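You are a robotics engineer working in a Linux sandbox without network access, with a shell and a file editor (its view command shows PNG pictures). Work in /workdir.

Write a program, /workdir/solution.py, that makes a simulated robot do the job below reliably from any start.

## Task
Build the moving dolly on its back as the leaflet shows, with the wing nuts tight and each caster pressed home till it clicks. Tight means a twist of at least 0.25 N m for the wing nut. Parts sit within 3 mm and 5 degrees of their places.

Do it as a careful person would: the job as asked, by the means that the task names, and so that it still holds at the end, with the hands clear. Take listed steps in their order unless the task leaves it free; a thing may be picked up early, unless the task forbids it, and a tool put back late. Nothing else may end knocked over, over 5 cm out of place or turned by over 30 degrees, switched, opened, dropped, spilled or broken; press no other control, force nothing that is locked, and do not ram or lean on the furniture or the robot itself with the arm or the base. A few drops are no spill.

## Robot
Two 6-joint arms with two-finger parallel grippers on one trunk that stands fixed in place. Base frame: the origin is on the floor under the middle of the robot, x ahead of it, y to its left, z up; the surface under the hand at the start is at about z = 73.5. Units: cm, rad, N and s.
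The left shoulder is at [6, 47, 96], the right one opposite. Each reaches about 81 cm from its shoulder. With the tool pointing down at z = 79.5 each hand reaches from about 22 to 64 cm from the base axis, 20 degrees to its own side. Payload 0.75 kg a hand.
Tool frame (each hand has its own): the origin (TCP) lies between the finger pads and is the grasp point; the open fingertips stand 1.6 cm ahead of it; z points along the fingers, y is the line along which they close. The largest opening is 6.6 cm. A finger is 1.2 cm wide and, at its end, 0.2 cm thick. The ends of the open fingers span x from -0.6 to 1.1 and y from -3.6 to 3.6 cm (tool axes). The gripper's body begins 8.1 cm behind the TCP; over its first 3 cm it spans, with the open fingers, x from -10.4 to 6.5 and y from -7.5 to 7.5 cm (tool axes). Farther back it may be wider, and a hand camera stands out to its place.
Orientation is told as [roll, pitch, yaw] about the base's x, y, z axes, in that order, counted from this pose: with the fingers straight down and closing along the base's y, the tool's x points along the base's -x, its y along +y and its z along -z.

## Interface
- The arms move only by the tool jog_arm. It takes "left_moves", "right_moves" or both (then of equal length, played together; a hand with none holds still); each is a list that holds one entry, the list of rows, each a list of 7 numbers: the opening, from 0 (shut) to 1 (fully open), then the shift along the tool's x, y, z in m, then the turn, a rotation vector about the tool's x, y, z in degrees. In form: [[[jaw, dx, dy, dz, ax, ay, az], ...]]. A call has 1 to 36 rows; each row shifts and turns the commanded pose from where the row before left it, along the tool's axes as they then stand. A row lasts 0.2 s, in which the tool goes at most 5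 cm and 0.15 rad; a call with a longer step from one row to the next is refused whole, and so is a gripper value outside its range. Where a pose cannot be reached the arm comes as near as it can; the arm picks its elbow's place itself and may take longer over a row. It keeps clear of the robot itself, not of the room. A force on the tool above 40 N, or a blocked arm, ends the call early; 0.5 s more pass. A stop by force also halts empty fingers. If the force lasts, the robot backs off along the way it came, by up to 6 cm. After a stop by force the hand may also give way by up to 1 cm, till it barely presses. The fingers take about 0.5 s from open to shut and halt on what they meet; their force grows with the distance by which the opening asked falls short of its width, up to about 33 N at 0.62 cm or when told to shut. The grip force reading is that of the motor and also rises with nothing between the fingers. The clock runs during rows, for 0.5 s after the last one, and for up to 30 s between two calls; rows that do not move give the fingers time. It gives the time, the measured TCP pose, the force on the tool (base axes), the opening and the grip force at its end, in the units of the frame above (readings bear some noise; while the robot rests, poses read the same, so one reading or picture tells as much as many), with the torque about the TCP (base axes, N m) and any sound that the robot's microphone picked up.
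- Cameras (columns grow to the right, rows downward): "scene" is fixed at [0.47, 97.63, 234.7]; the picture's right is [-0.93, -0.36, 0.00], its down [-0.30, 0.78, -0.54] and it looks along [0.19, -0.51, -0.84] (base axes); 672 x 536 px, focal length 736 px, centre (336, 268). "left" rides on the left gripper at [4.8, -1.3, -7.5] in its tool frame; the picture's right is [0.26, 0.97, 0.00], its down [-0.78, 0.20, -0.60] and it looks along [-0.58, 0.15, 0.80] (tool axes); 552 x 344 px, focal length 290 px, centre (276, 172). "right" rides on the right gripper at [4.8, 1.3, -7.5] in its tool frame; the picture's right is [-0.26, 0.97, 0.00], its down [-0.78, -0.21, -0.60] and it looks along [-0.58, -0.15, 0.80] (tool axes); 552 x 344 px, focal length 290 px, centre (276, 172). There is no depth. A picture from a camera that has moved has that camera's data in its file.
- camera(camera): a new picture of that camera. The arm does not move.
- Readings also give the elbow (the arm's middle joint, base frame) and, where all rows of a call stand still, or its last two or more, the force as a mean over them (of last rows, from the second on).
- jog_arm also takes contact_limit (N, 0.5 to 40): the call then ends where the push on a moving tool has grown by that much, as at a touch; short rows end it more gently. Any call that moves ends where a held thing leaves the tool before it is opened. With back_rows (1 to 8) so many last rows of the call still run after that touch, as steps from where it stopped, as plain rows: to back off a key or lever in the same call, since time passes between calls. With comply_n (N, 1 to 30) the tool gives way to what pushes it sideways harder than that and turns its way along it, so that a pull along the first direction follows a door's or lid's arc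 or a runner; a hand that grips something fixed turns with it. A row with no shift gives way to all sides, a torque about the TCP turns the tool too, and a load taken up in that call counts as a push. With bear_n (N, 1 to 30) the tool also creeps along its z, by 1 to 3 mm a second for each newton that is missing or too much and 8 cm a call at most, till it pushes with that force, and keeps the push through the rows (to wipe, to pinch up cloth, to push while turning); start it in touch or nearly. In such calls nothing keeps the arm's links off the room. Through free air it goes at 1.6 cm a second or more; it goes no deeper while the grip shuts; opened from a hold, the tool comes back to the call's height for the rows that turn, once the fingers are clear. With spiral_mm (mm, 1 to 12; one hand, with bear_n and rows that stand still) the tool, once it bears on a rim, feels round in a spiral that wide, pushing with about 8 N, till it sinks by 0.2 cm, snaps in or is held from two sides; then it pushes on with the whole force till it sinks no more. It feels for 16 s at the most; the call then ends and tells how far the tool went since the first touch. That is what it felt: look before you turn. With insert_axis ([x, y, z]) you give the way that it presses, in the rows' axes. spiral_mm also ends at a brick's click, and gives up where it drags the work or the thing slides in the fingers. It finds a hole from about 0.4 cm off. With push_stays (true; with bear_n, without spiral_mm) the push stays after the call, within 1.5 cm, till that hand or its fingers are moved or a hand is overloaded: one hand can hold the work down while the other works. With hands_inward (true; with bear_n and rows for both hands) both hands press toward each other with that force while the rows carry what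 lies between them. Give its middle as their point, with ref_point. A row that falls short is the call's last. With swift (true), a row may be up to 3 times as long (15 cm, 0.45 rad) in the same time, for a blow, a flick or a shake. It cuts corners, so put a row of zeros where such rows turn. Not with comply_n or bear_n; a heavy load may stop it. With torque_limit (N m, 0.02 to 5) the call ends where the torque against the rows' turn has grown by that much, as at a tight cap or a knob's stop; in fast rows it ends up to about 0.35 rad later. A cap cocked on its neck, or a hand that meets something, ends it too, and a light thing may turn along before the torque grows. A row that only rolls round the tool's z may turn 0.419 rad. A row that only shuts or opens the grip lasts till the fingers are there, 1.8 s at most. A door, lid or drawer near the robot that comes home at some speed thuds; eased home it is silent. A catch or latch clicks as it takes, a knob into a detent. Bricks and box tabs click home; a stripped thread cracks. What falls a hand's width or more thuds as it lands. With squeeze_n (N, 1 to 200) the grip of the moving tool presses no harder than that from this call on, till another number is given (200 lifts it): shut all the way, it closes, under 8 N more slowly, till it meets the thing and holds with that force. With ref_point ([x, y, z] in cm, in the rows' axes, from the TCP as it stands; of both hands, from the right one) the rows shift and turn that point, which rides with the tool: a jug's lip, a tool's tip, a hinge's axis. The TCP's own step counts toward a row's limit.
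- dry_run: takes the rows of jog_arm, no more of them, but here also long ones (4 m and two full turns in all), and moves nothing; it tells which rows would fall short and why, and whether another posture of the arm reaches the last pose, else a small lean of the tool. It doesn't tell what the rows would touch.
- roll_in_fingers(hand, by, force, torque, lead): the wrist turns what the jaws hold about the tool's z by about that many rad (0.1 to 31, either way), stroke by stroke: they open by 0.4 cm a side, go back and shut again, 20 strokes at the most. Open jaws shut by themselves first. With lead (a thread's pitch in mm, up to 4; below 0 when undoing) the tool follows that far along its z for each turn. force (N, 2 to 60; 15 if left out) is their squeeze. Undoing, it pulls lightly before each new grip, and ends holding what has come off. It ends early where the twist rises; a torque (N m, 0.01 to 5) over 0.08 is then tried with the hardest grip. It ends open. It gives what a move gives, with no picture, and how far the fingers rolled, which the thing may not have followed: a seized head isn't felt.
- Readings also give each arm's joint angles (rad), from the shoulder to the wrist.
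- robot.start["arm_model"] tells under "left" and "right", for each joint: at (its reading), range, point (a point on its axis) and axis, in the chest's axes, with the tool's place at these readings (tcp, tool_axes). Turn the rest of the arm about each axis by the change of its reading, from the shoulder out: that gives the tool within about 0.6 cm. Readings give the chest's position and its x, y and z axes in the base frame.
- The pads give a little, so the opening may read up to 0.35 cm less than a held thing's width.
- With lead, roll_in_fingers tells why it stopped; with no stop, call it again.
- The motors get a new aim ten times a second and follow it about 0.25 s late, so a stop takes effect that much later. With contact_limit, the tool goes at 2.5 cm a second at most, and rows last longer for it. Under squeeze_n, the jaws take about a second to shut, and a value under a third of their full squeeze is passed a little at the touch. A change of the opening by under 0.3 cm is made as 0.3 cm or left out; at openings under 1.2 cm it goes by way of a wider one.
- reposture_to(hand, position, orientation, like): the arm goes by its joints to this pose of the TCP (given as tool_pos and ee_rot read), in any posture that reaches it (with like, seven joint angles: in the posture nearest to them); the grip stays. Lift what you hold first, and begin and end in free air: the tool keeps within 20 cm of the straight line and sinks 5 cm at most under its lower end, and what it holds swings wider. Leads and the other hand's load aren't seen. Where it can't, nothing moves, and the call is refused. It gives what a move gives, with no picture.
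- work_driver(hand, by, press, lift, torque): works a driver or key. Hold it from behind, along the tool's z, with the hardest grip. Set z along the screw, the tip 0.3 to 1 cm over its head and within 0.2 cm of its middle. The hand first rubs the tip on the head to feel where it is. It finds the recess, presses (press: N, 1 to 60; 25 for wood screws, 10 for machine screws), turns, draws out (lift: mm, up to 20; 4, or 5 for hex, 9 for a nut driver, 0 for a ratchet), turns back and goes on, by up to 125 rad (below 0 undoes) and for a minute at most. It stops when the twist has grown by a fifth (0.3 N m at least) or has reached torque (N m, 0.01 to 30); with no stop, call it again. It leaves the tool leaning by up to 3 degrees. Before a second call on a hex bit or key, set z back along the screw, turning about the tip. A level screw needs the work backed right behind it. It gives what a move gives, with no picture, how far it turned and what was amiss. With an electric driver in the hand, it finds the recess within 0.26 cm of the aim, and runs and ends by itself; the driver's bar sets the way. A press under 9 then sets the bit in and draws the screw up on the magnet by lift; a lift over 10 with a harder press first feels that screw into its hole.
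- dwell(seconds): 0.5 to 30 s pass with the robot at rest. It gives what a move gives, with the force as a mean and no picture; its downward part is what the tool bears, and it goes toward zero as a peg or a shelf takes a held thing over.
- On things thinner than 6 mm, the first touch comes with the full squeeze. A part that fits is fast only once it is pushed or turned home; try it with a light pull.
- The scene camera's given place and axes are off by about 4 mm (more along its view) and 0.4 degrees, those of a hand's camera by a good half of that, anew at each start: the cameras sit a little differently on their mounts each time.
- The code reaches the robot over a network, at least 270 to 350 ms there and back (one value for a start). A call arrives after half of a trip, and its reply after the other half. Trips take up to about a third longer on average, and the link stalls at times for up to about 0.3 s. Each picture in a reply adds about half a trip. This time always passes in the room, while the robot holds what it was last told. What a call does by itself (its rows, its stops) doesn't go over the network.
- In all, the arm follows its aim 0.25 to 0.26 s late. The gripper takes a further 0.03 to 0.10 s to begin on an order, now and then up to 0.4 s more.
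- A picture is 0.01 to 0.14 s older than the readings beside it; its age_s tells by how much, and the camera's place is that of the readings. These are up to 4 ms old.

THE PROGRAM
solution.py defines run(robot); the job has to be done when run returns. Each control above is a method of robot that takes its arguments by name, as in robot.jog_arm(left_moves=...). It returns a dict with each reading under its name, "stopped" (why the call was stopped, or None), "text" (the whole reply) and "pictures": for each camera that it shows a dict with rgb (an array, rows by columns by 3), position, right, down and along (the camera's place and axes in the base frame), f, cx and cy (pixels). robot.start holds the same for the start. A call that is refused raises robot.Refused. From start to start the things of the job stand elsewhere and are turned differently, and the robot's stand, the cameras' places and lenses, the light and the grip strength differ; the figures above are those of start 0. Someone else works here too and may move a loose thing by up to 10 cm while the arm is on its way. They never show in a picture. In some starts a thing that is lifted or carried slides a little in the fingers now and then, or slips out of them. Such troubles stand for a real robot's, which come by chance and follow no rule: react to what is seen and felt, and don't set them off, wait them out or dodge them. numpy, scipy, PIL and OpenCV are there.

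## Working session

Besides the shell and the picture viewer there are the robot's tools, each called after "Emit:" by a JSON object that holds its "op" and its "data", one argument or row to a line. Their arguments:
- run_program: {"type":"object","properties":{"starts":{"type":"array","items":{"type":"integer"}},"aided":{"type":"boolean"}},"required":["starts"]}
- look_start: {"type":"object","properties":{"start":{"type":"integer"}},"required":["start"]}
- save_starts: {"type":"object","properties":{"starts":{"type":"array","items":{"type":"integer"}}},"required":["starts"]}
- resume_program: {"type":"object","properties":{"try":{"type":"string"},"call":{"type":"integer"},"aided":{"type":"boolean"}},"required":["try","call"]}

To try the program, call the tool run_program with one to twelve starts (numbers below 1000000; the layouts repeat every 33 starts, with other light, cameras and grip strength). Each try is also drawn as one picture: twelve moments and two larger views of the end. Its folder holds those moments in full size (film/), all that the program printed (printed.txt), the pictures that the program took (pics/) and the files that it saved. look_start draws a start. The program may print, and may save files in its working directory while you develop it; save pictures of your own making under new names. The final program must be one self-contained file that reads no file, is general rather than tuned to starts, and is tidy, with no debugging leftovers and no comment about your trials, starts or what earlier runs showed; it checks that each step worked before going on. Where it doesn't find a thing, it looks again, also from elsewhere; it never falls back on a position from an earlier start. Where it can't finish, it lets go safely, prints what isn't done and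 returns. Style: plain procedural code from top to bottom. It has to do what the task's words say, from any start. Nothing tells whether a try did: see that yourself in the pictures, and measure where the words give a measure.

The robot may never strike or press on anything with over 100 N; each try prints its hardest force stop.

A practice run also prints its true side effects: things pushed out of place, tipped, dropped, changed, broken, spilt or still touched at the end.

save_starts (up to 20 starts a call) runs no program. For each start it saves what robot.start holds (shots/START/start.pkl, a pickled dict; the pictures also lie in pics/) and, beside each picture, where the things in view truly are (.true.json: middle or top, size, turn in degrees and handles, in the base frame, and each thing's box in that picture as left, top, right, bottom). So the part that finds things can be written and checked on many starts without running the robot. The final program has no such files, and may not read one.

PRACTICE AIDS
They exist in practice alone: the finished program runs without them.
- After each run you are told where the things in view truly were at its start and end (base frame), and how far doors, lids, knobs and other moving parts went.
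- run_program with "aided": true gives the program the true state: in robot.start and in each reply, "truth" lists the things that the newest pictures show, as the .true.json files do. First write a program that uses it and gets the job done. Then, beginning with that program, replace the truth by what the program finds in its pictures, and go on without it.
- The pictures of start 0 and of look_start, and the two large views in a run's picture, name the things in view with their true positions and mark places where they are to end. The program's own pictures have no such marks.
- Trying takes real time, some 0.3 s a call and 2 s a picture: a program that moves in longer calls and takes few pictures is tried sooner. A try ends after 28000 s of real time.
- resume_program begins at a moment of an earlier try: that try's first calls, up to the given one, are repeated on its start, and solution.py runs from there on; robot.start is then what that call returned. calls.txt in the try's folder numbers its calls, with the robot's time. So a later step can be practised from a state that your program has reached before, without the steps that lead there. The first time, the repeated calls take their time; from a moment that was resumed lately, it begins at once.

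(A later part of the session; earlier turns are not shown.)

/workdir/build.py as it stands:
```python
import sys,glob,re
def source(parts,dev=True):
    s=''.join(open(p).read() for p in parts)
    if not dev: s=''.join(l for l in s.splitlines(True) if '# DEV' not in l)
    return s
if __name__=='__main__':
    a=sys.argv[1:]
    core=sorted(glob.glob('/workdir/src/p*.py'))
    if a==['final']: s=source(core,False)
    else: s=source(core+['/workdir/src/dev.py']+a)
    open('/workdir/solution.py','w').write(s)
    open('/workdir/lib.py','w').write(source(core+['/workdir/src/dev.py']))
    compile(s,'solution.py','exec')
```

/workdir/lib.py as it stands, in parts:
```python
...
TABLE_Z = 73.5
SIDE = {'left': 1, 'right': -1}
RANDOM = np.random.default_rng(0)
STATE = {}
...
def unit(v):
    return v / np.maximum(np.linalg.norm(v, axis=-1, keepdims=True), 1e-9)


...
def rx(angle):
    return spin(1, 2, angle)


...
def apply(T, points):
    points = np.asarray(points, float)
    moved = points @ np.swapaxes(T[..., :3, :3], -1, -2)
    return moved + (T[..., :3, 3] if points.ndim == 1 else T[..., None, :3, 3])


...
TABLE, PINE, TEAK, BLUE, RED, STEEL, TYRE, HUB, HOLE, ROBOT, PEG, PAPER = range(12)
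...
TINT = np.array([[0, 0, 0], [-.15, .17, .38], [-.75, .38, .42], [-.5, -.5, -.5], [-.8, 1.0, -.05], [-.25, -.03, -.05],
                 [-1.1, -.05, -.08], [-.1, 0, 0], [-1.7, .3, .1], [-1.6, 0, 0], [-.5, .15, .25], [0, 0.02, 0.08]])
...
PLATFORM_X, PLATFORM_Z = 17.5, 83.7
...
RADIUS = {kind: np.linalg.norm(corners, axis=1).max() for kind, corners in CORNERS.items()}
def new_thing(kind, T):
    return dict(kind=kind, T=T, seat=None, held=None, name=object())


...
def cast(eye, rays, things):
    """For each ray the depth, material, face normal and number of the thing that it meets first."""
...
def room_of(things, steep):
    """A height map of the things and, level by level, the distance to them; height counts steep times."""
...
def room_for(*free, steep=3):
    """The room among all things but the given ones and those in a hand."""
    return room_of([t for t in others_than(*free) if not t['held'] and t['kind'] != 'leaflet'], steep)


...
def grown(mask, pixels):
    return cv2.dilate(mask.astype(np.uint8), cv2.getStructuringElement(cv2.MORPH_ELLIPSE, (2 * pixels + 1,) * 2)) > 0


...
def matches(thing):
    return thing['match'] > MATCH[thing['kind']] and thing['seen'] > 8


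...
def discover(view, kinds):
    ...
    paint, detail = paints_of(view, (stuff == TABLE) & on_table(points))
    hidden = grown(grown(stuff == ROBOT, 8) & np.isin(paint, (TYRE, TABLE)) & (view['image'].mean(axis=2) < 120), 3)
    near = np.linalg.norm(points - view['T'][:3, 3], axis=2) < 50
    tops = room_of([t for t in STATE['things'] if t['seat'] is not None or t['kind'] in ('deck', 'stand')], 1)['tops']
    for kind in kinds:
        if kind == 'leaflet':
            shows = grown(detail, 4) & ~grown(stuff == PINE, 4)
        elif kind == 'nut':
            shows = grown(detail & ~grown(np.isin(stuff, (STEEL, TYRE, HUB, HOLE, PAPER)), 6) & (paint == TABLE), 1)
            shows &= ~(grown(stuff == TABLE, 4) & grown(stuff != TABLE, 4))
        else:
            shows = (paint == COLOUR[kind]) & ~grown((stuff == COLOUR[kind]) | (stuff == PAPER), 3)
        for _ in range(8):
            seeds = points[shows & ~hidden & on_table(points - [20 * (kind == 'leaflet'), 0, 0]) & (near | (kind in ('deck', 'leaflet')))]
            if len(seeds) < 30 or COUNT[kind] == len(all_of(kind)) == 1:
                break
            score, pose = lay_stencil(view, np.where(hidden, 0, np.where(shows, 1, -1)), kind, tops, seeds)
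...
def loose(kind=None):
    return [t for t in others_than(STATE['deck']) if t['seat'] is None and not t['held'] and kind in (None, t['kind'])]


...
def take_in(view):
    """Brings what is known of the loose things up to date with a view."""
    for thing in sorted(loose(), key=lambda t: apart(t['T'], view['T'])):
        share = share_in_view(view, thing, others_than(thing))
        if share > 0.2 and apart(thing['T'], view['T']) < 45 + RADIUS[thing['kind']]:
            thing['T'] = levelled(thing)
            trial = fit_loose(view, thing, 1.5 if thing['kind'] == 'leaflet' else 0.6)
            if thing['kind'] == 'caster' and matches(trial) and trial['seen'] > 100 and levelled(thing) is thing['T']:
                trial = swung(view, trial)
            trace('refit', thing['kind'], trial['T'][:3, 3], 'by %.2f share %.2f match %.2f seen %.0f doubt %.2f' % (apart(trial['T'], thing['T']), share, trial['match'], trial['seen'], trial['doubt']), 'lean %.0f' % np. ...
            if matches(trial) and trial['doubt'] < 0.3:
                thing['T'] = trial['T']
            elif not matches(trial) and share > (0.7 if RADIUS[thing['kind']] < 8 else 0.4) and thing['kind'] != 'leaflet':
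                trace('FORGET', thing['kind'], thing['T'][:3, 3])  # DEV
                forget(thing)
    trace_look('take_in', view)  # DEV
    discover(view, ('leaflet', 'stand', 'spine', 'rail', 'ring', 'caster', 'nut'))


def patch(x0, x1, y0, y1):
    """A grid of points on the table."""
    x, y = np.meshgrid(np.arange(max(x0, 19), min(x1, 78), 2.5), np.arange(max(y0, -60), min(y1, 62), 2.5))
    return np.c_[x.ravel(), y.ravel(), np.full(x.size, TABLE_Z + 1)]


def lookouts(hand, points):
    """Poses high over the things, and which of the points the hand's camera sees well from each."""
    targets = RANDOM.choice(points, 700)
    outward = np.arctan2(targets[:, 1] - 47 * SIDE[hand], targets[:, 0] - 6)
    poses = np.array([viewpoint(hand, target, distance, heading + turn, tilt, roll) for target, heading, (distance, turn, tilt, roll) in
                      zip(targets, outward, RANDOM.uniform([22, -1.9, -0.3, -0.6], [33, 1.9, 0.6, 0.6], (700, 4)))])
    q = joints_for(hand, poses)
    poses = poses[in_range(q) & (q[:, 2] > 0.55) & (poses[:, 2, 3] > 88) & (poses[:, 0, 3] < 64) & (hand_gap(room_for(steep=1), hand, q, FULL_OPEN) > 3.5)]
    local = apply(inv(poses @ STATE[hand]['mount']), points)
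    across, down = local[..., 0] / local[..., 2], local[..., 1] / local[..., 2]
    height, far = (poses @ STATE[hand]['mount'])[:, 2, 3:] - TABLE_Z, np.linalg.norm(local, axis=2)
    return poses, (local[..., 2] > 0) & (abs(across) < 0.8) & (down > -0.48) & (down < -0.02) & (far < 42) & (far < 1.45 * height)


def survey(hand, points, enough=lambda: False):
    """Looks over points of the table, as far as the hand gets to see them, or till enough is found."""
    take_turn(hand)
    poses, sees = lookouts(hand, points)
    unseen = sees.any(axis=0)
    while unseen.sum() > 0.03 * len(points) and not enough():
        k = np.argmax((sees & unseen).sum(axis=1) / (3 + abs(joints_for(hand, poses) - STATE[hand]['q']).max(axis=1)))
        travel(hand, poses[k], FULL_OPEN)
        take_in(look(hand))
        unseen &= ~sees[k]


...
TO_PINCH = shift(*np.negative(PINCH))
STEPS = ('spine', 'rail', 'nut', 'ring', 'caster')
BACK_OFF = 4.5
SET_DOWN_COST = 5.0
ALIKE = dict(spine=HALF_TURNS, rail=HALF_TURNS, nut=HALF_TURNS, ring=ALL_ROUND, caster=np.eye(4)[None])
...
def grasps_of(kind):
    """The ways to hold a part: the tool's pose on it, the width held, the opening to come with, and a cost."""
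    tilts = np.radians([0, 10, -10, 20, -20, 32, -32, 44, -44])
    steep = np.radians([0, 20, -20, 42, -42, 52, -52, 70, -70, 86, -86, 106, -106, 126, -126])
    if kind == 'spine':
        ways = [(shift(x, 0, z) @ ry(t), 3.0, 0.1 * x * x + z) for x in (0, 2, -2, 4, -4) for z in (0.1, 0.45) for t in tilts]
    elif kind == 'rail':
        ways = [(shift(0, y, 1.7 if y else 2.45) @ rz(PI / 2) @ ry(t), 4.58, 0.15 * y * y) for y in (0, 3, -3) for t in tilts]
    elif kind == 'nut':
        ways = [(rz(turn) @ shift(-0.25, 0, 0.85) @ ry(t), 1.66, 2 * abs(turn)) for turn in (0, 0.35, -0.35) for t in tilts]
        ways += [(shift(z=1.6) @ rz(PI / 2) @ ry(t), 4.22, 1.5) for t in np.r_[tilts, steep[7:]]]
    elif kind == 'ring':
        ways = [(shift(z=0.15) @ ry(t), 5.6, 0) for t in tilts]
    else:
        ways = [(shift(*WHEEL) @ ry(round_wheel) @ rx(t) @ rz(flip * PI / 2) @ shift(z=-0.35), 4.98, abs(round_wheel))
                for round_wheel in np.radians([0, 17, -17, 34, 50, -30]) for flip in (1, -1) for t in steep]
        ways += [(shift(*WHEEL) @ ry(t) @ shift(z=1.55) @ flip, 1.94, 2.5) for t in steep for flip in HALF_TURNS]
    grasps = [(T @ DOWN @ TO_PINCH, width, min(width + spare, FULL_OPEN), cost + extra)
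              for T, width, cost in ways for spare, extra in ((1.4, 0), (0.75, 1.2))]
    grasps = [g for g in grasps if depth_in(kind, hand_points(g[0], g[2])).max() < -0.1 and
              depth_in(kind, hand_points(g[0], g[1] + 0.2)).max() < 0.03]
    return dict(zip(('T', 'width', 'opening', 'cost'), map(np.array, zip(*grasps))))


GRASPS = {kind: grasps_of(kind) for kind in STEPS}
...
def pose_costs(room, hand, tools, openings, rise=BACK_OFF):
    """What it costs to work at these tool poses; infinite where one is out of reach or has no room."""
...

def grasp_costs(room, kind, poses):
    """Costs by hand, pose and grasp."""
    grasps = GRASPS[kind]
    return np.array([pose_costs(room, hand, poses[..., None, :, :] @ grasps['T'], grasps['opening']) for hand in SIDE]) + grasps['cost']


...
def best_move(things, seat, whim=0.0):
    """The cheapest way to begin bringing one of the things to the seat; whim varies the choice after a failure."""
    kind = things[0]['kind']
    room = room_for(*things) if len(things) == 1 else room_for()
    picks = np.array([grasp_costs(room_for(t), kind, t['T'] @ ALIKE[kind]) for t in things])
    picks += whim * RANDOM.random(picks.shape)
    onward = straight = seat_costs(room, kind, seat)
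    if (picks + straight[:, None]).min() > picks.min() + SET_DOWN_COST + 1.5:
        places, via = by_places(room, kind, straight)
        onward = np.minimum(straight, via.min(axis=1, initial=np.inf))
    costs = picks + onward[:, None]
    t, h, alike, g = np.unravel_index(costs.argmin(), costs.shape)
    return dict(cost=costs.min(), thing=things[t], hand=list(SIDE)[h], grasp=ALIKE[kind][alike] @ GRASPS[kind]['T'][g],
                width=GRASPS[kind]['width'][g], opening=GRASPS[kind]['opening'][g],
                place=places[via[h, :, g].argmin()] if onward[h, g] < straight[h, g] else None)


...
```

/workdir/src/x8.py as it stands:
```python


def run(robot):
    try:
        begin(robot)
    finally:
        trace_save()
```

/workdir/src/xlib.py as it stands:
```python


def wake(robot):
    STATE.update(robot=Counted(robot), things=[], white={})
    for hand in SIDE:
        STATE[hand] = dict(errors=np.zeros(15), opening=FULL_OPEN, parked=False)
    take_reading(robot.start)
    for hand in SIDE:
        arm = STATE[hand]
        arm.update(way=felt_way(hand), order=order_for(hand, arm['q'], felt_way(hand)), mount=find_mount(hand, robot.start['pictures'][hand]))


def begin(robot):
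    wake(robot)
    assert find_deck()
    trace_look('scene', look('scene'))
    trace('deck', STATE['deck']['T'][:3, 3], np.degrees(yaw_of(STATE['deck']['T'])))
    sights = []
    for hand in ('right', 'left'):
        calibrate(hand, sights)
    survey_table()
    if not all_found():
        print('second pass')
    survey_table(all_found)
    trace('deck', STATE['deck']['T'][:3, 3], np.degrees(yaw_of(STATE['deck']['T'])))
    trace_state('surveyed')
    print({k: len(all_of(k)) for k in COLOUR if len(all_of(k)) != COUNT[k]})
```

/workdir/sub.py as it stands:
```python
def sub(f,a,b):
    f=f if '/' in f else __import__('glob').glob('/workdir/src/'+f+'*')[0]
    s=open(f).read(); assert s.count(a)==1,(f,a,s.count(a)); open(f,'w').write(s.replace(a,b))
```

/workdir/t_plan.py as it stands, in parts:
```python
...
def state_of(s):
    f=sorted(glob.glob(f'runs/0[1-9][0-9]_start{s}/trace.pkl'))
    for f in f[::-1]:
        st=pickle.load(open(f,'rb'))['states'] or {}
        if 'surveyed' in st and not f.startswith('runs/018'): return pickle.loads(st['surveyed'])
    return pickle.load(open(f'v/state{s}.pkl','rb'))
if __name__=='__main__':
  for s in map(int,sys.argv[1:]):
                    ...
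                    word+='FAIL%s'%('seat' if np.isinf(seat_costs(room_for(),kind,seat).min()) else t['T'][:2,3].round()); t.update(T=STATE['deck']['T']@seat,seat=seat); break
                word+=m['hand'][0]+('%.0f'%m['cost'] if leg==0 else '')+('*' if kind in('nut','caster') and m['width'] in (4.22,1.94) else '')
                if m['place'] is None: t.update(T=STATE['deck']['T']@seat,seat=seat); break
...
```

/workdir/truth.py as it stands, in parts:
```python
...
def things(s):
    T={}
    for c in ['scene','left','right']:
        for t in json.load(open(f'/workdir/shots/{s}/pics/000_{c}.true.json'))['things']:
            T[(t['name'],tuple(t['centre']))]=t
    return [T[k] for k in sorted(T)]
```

View /workdir/v/m.png

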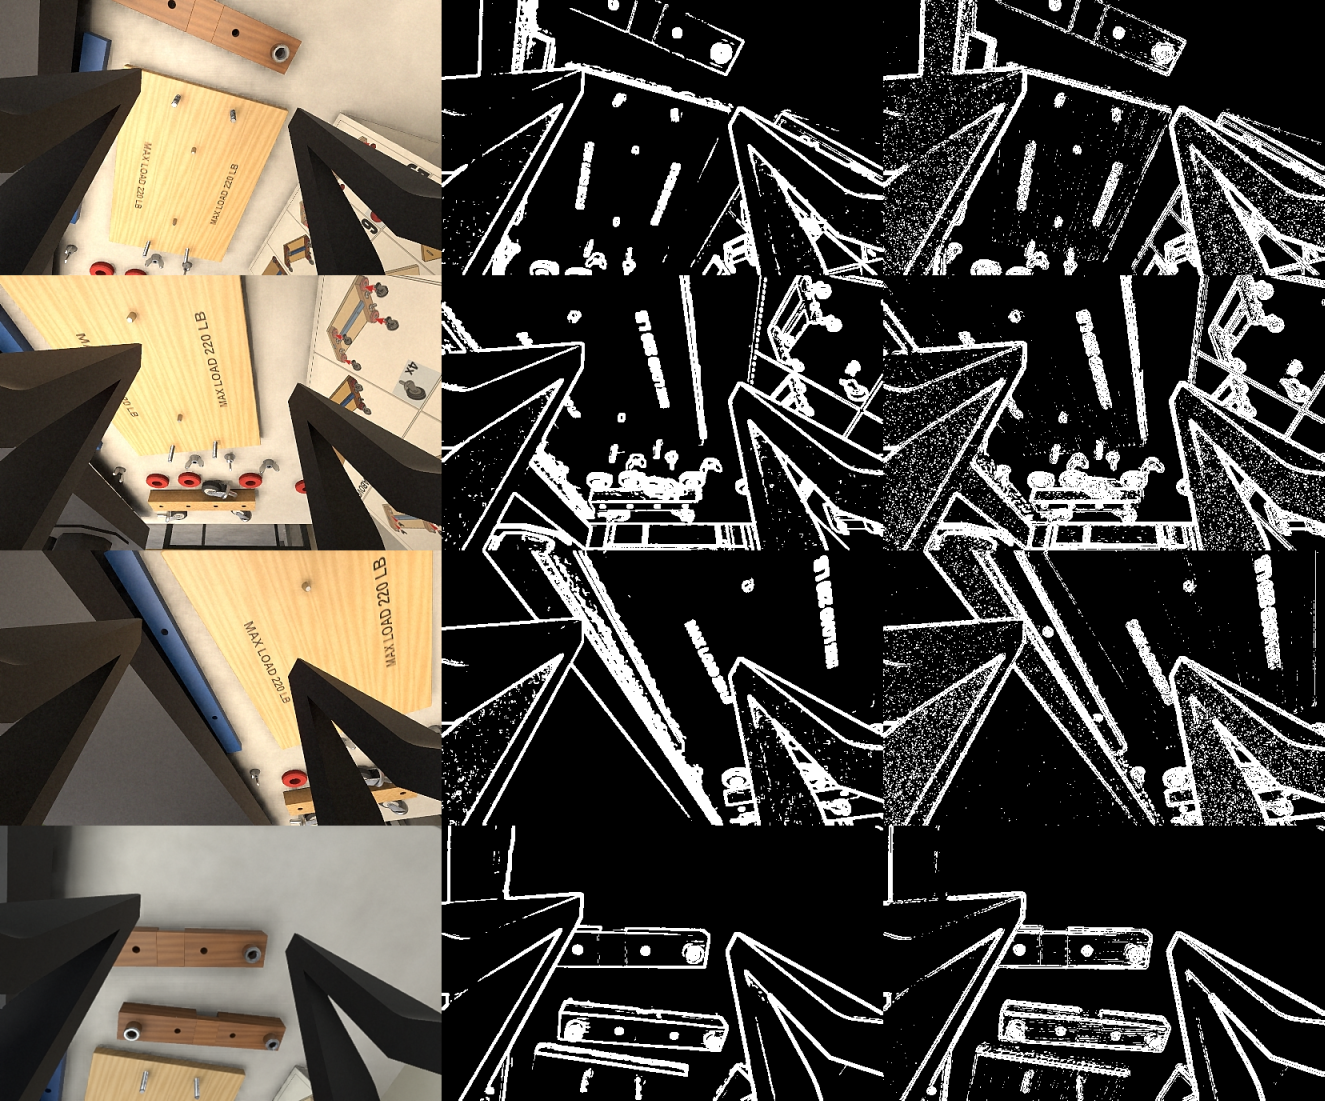

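```bash
cd /workdir && python3 - <<'E'
from sub import sub
sub('p6b','''    local = apply(inv(poses @ STATE[hand]['mount']), points)
    across, down = local[..., 0] / local[..., 2], local[..., 1] / local[..., 2]
    height, far = (poses @ STATE[hand]['mount'])[:, 2, 3:] - TABLE_Z, np.linalg.norm(local, axis=2)
    return poses, (local[..., 2] > 0) & (abs(across) < 0.8) & (down > -0.48) & (down < -0.02) & (far < 42) & (far < 1.45 * height)
''','''    eyes = poses @ STATE[hand]['mount']
    across, down, depth = np.moveaxis(apply(inv(eyes), points), -1, 0)
    height, far = eyes[:, 2, 3:] - TABLE_Z, np.linalg.norm([across, down, depth], axis=0)
    past_platform = points[:, 0] + (eyes[:, 0, 3:] - points[:, 0]) * (PLATFORM_Z - TABLE_Z) / height > PLATFORM_X + 3
    return poses, (abs(across) < 0.8 * depth) & (abs(down / depth + 0.25) < 0.23) & (far < np.minimum(42, 1.45 * height)) & past_platform
''')
sub('p6b',"while unseen.sum() > 0.03 * len(points) and not enough():","while (sees & unseen).sum(axis=1).max() > min(2, len(points) / 40) and not enough():")
sub('p6b',"np.arange(max(x0, 19), min(x1, 78), 2.5), np.arange(max(y0, -60), min(y1, 62), 2.5)","np.arange(max(x0, 20), min(x1, 76), 2.5), np.arange(max(y0, -59), min(y1, 60), 2.5)")
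sub('p6b',"& ~grown(np.isin(stuff, (STEEL, TYRE, HUB, HOLE, PAPER)), 6) & (paint == TABLE), 1)","& ~grown(np.isin(stuff, (STEEL, TYRE, HUB, HOLE, PAPER)), 6) & ~grown(paint == TEAK, 3), 1)")
sub('p6b',"""            elif not matches(trial) and share > (0.7 if RADIUS[thing['kind']] < 8 else 0.4) and thing['kind'] != 'leaflet':""",
"""            elif not matches(trial) and share > trial['match'] + 0.15 > 0.15 and share > 0.4 and thing['kind'] != 'leaflet':""")
sub('p6b',"share > trial['match'] + 0.15 > 0.15 and share > 0.4","share > max(trial['match'] + 0.15, 0.4)")
sub('p7',"""    picks = np.array([grasp_costs(room_for(t), kind, t['T'] @ ALIKE[kind]) for t in things])
    picks += whim * RANDOM.random(picks.shape)
""","""    rooms = [room_for(t) for t in things]
    picks = np.array([[grasp_costs(own, kind, t['T'] @ ALIKE[kind], roll) for t, own in zip(things, rooms)] for roll in ROLLS])
    picks += whim * RANDOM.random(picks.shape)
""")
sub('p7',"""    t, h, alike, g = np.unravel_index(costs.argmin(), costs.shape)
    return dict(cost=costs.min(), thing=things[t], hand=list(SIDE)[h], grasp=ALIKE[kind][alike] @ GRASPS[kind]['T'][g],
                width""","""    r, t, h, alike, g = np.unravel_index(costs.argmin(), costs.shape)
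    return dict(cost=costs.min(), thing=things[t], hand=list(SIDE)[h], grasp=ALIKE[kind][alike] @ GRASPS[kind]['T'][g], roll=ROLLS[r],
                width""")
sub('p7','''def grasp_costs(room, kind, poses):
    """Costs by hand, pose and grasp."""
    grasps = GRASPS[kind]
    return np.array([pose_costs(room, hand, poses[..., None, :, :] @ grasps['T'], grasps['opening']) for hand in SIDE]) + grasps['cost']
''','''def rolled(roll):
    """The hand leant to one finger's side; the part turns to suit the pads as they shut."""
    return inv(TO_PINCH) @ rx(roll) @ TO_PINCH


def grasp_costs(room, kind, poses, roll=0.0):
    """Costs by hand, pose and grasp."""
    grasps = GRASPS[kind]
    tools = poses[..., None, :, :] @ grasps['T'] @ rolled(roll)
    return np.array([pose_costs(room, hand, tools, grasps['opening']) for hand in SIDE]) + grasps['cost'] + 10 * abs(roll) + 50 * roll ** 2
''')
sub('p7',"BACK_OFF = 4.5\n","ROLLS = (0, 0.13, -0.13, 0.25, -0.25)\nBACK_OFF = 4.5\n")
sub('p7',"for z in (0.1, 0.45)","for z in (0.1, 0.35)")
sub('./t_plan.py',"+('*' if","+('/' if m['roll'] else '')+('*' if")
E
python3 build.py src/xlib.py src/x8.py; export OMP_NUM_THREADS=1; (python3 t_plan.py 0 7 10 19 3 6 15 & python3 t_plan.py 17 20 24 25 28 32 12; wait)
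```

```text
17 FAIL[19.  1.] | l6r l1 | r0 r1 r6l r7l | r0 r1 r8l r4 | r1 r6/ r17/ r14/ | 17s
0 l7/ | l6r l1 | r0 r1 r9l r13/*l | r1 r1 r7l r4 | r0 r9/ r19l/ r23r/ | 18s
7 FAIL[19.  6.] | l6r l0 | r0 r0 r6l r8l | r0 r1 r7l r5 | r0 r3 r11/l r16/ | 16s
20 r12/ | l6r l1 | r0 r1 r8l r8l | r1 r1 r7l r5 | r0 r7/ r15/l r18r/ | 17s
24 FAIL[19.  0.] | l6r l1 | r0 r1 r7l FAIL[18. 28.] | r0 r1 r7l r3 | r5/ r8/ r20l/ FAIL[ 68. -28.] | 14s
10 l6/ | l6r l1 | r1 r1 r7l r7l | r1 r0 r7l r7 | r0 r1 r12/l r34l/ | 15s
25 l8/ | l6r l1 | r1 r1 r10*l r11*l | r1 r0 r6l r7l | r1 r3 r11/l r21r/ | 17s
19 l1 | l6 l0 | FAILseat r1 r6l r7l | r3 r0 r7l r7l | r2 r7/ r22l FAIL[ 73. -35.] | 16s
3 l1 | l6r l0 | r1 r1 r6l r14/*l | r1 r0 r6l r8l | r1 r6/ r12/l FAIL[ 43. -44.] | 15s
28 l4/ | l1 l1 | FAILseat r1 r8l r8l | r2 r0 l2 r7l | r1 r8/ r17/l r37/r/l | 20s
32 l1 | l6r l0 | FAILseat r1 r7l r7l | r2 r0 r7l r10l | r1 r0 r19l/ FAIL[ 64. -37.] | 16s
6 l4/ | l6r l1 | FAILseat r2 r7l r10*l | r3 r0 r7l r7l | r2 r6/ r19/l r21r/ | 21s
15 r4/ | l6r l0 | r1 r1 r7l r9l | r0 r1 r7l r2 | r1 r6/ r8/ r27/r/ | 15s
12 l1 | l6r l0 | r2 r2 r8l r14l | r2 r1 r7l r10l | r10/ r10/ r19l/ r17r/ | 19s
```

```bash
cd /workdir && cat > t_i.py <<'E'
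from t_plan import *
def topview(things,box,scale=12):
    x0,x1,y0,y1=box; X,Y=np.meshgrid(np.arange(y1,y0,-1/scale),np.arange(x1,x0,-1/scale)); P=np.c_[Y.ravel(),X.ravel(),np.full(X.size,74.)]
    eye=np.array([(x0+x1)/2,(y0+y1)/2,900]); d,st,face,_=cast(eye,unit(P-eye),things+[new_thing('platform',np.eye(4))])
    t=TINT[st]; face[st==0]=[0,0,1]; g=t[:,0]-(t[:,1]-t[:,2])/3+np.log(.6+.4*face[:,2].clip(0))
    return (215*np.exp(np.c_[g-t[:,2],g,g+t[:,1]])).reshape(X.shape+(3,)).clip(0,255).astype(np.uint8)
if __name__=='__main__':
  ims=[]
  for s,c in ((24,(68,-28)),(19,(73,-35)),(32,(64,-37)),(3,(43,-44)),(15,(37,-59)),(28,(63,-13))):
    STATE.update(state_of(s)); t=min(loose('caster'),key=lambda t:np.hypot(*(t['T'][:2,3]-c)))
    im=topview(STATE['things'],(14,82,-62,-8),7); cv2.putText(im,str(s),(3,20),0,.7,(0,0,255),2); ims.append(im)
    STATE['things']=[o for o in STATE['things'] if o['kind'] not in STEPS or o is t]
    for free in (0,1):
        room=room_for(t) if not free else room_of([],3)
        print(s,free,[round(grasp_costs(room,'caster',t['T'][None],r).min(),1) for r in ROLLS],end=' ')
    print(t['T'][:3,3],t['T'][:3,2])
  cv2.imwrite('v/m.png',np.vstack([np.hstack(ims[:3]),np.hstack(ims[3:])]))
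E
python3 t_i.py
```

```text
24 0 [np.float64(inf), np.float64(inf), np.float64(inf), np.float64(inf), np.float64(10.6)] 24 1 [np.float64(inf), np.float64(inf), np.float64(inf), np.float64(inf), np.float64(10.6)] [ 68.03 -27.72  75.45] [ 0.97 -0.23 -0.05]
19 0 [np.float64(inf), np.float64(inf), np.float64(inf), np.float64(inf), np.float64(inf)] 19 1 [np.float64(inf), np.float64(inf), np.float64(inf), np.float64(inf), np.float64(inf)] [ 72.9  -34.87  75.43] [ 0.13 -0.99 -0.08]
32 0 [np.float64(inf), np.float64(inf), np.float64(inf), np.float64(inf), np.float64(inf)] 32 1 [np.float64(1.0), np.float64(4.4), np.float64(4.3), np.float64(11.6), np.float64(11.7)] [ 64.48 -36.58  75.41] [ 0.74  0.65 -0.17]
3 0 [np.float64(inf), np.float64(inf), np.float64(inf), np.float64(inf), np.float64(inf)] 3 1 [np.float64(0.3), np.float64(2.4), np.float64(2.5), np.float64(7.1), np.float64(6.8)] [ 43.4  -44.39  75.75] [-0.77  0.63 -0.15]
15 0 [np.float64(1.5), np.float64(3.2), np.float64(2.5), np.float64(7.3), np.float64(6.1)] 15 1 [np.float64(1.5), np.float64(3.2), np.float64(2.5), np.float64(7.3), np.float64(6.1)] [ 34.69 -60.38  75.45] [ 0.96 -0.26 -0.08]
28 0 [np.float64(inf), np.float64(inf), np.float64(inf), np.float64(10.2), np.float64(inf)] 28 1 [np.float64(inf), np.float64(inf), np.float64(inf), np.float64(10.2), np.float64(inf)] [ 62.19 -13.24  75.51] [ 0.82 -0.57 -0.06]
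```

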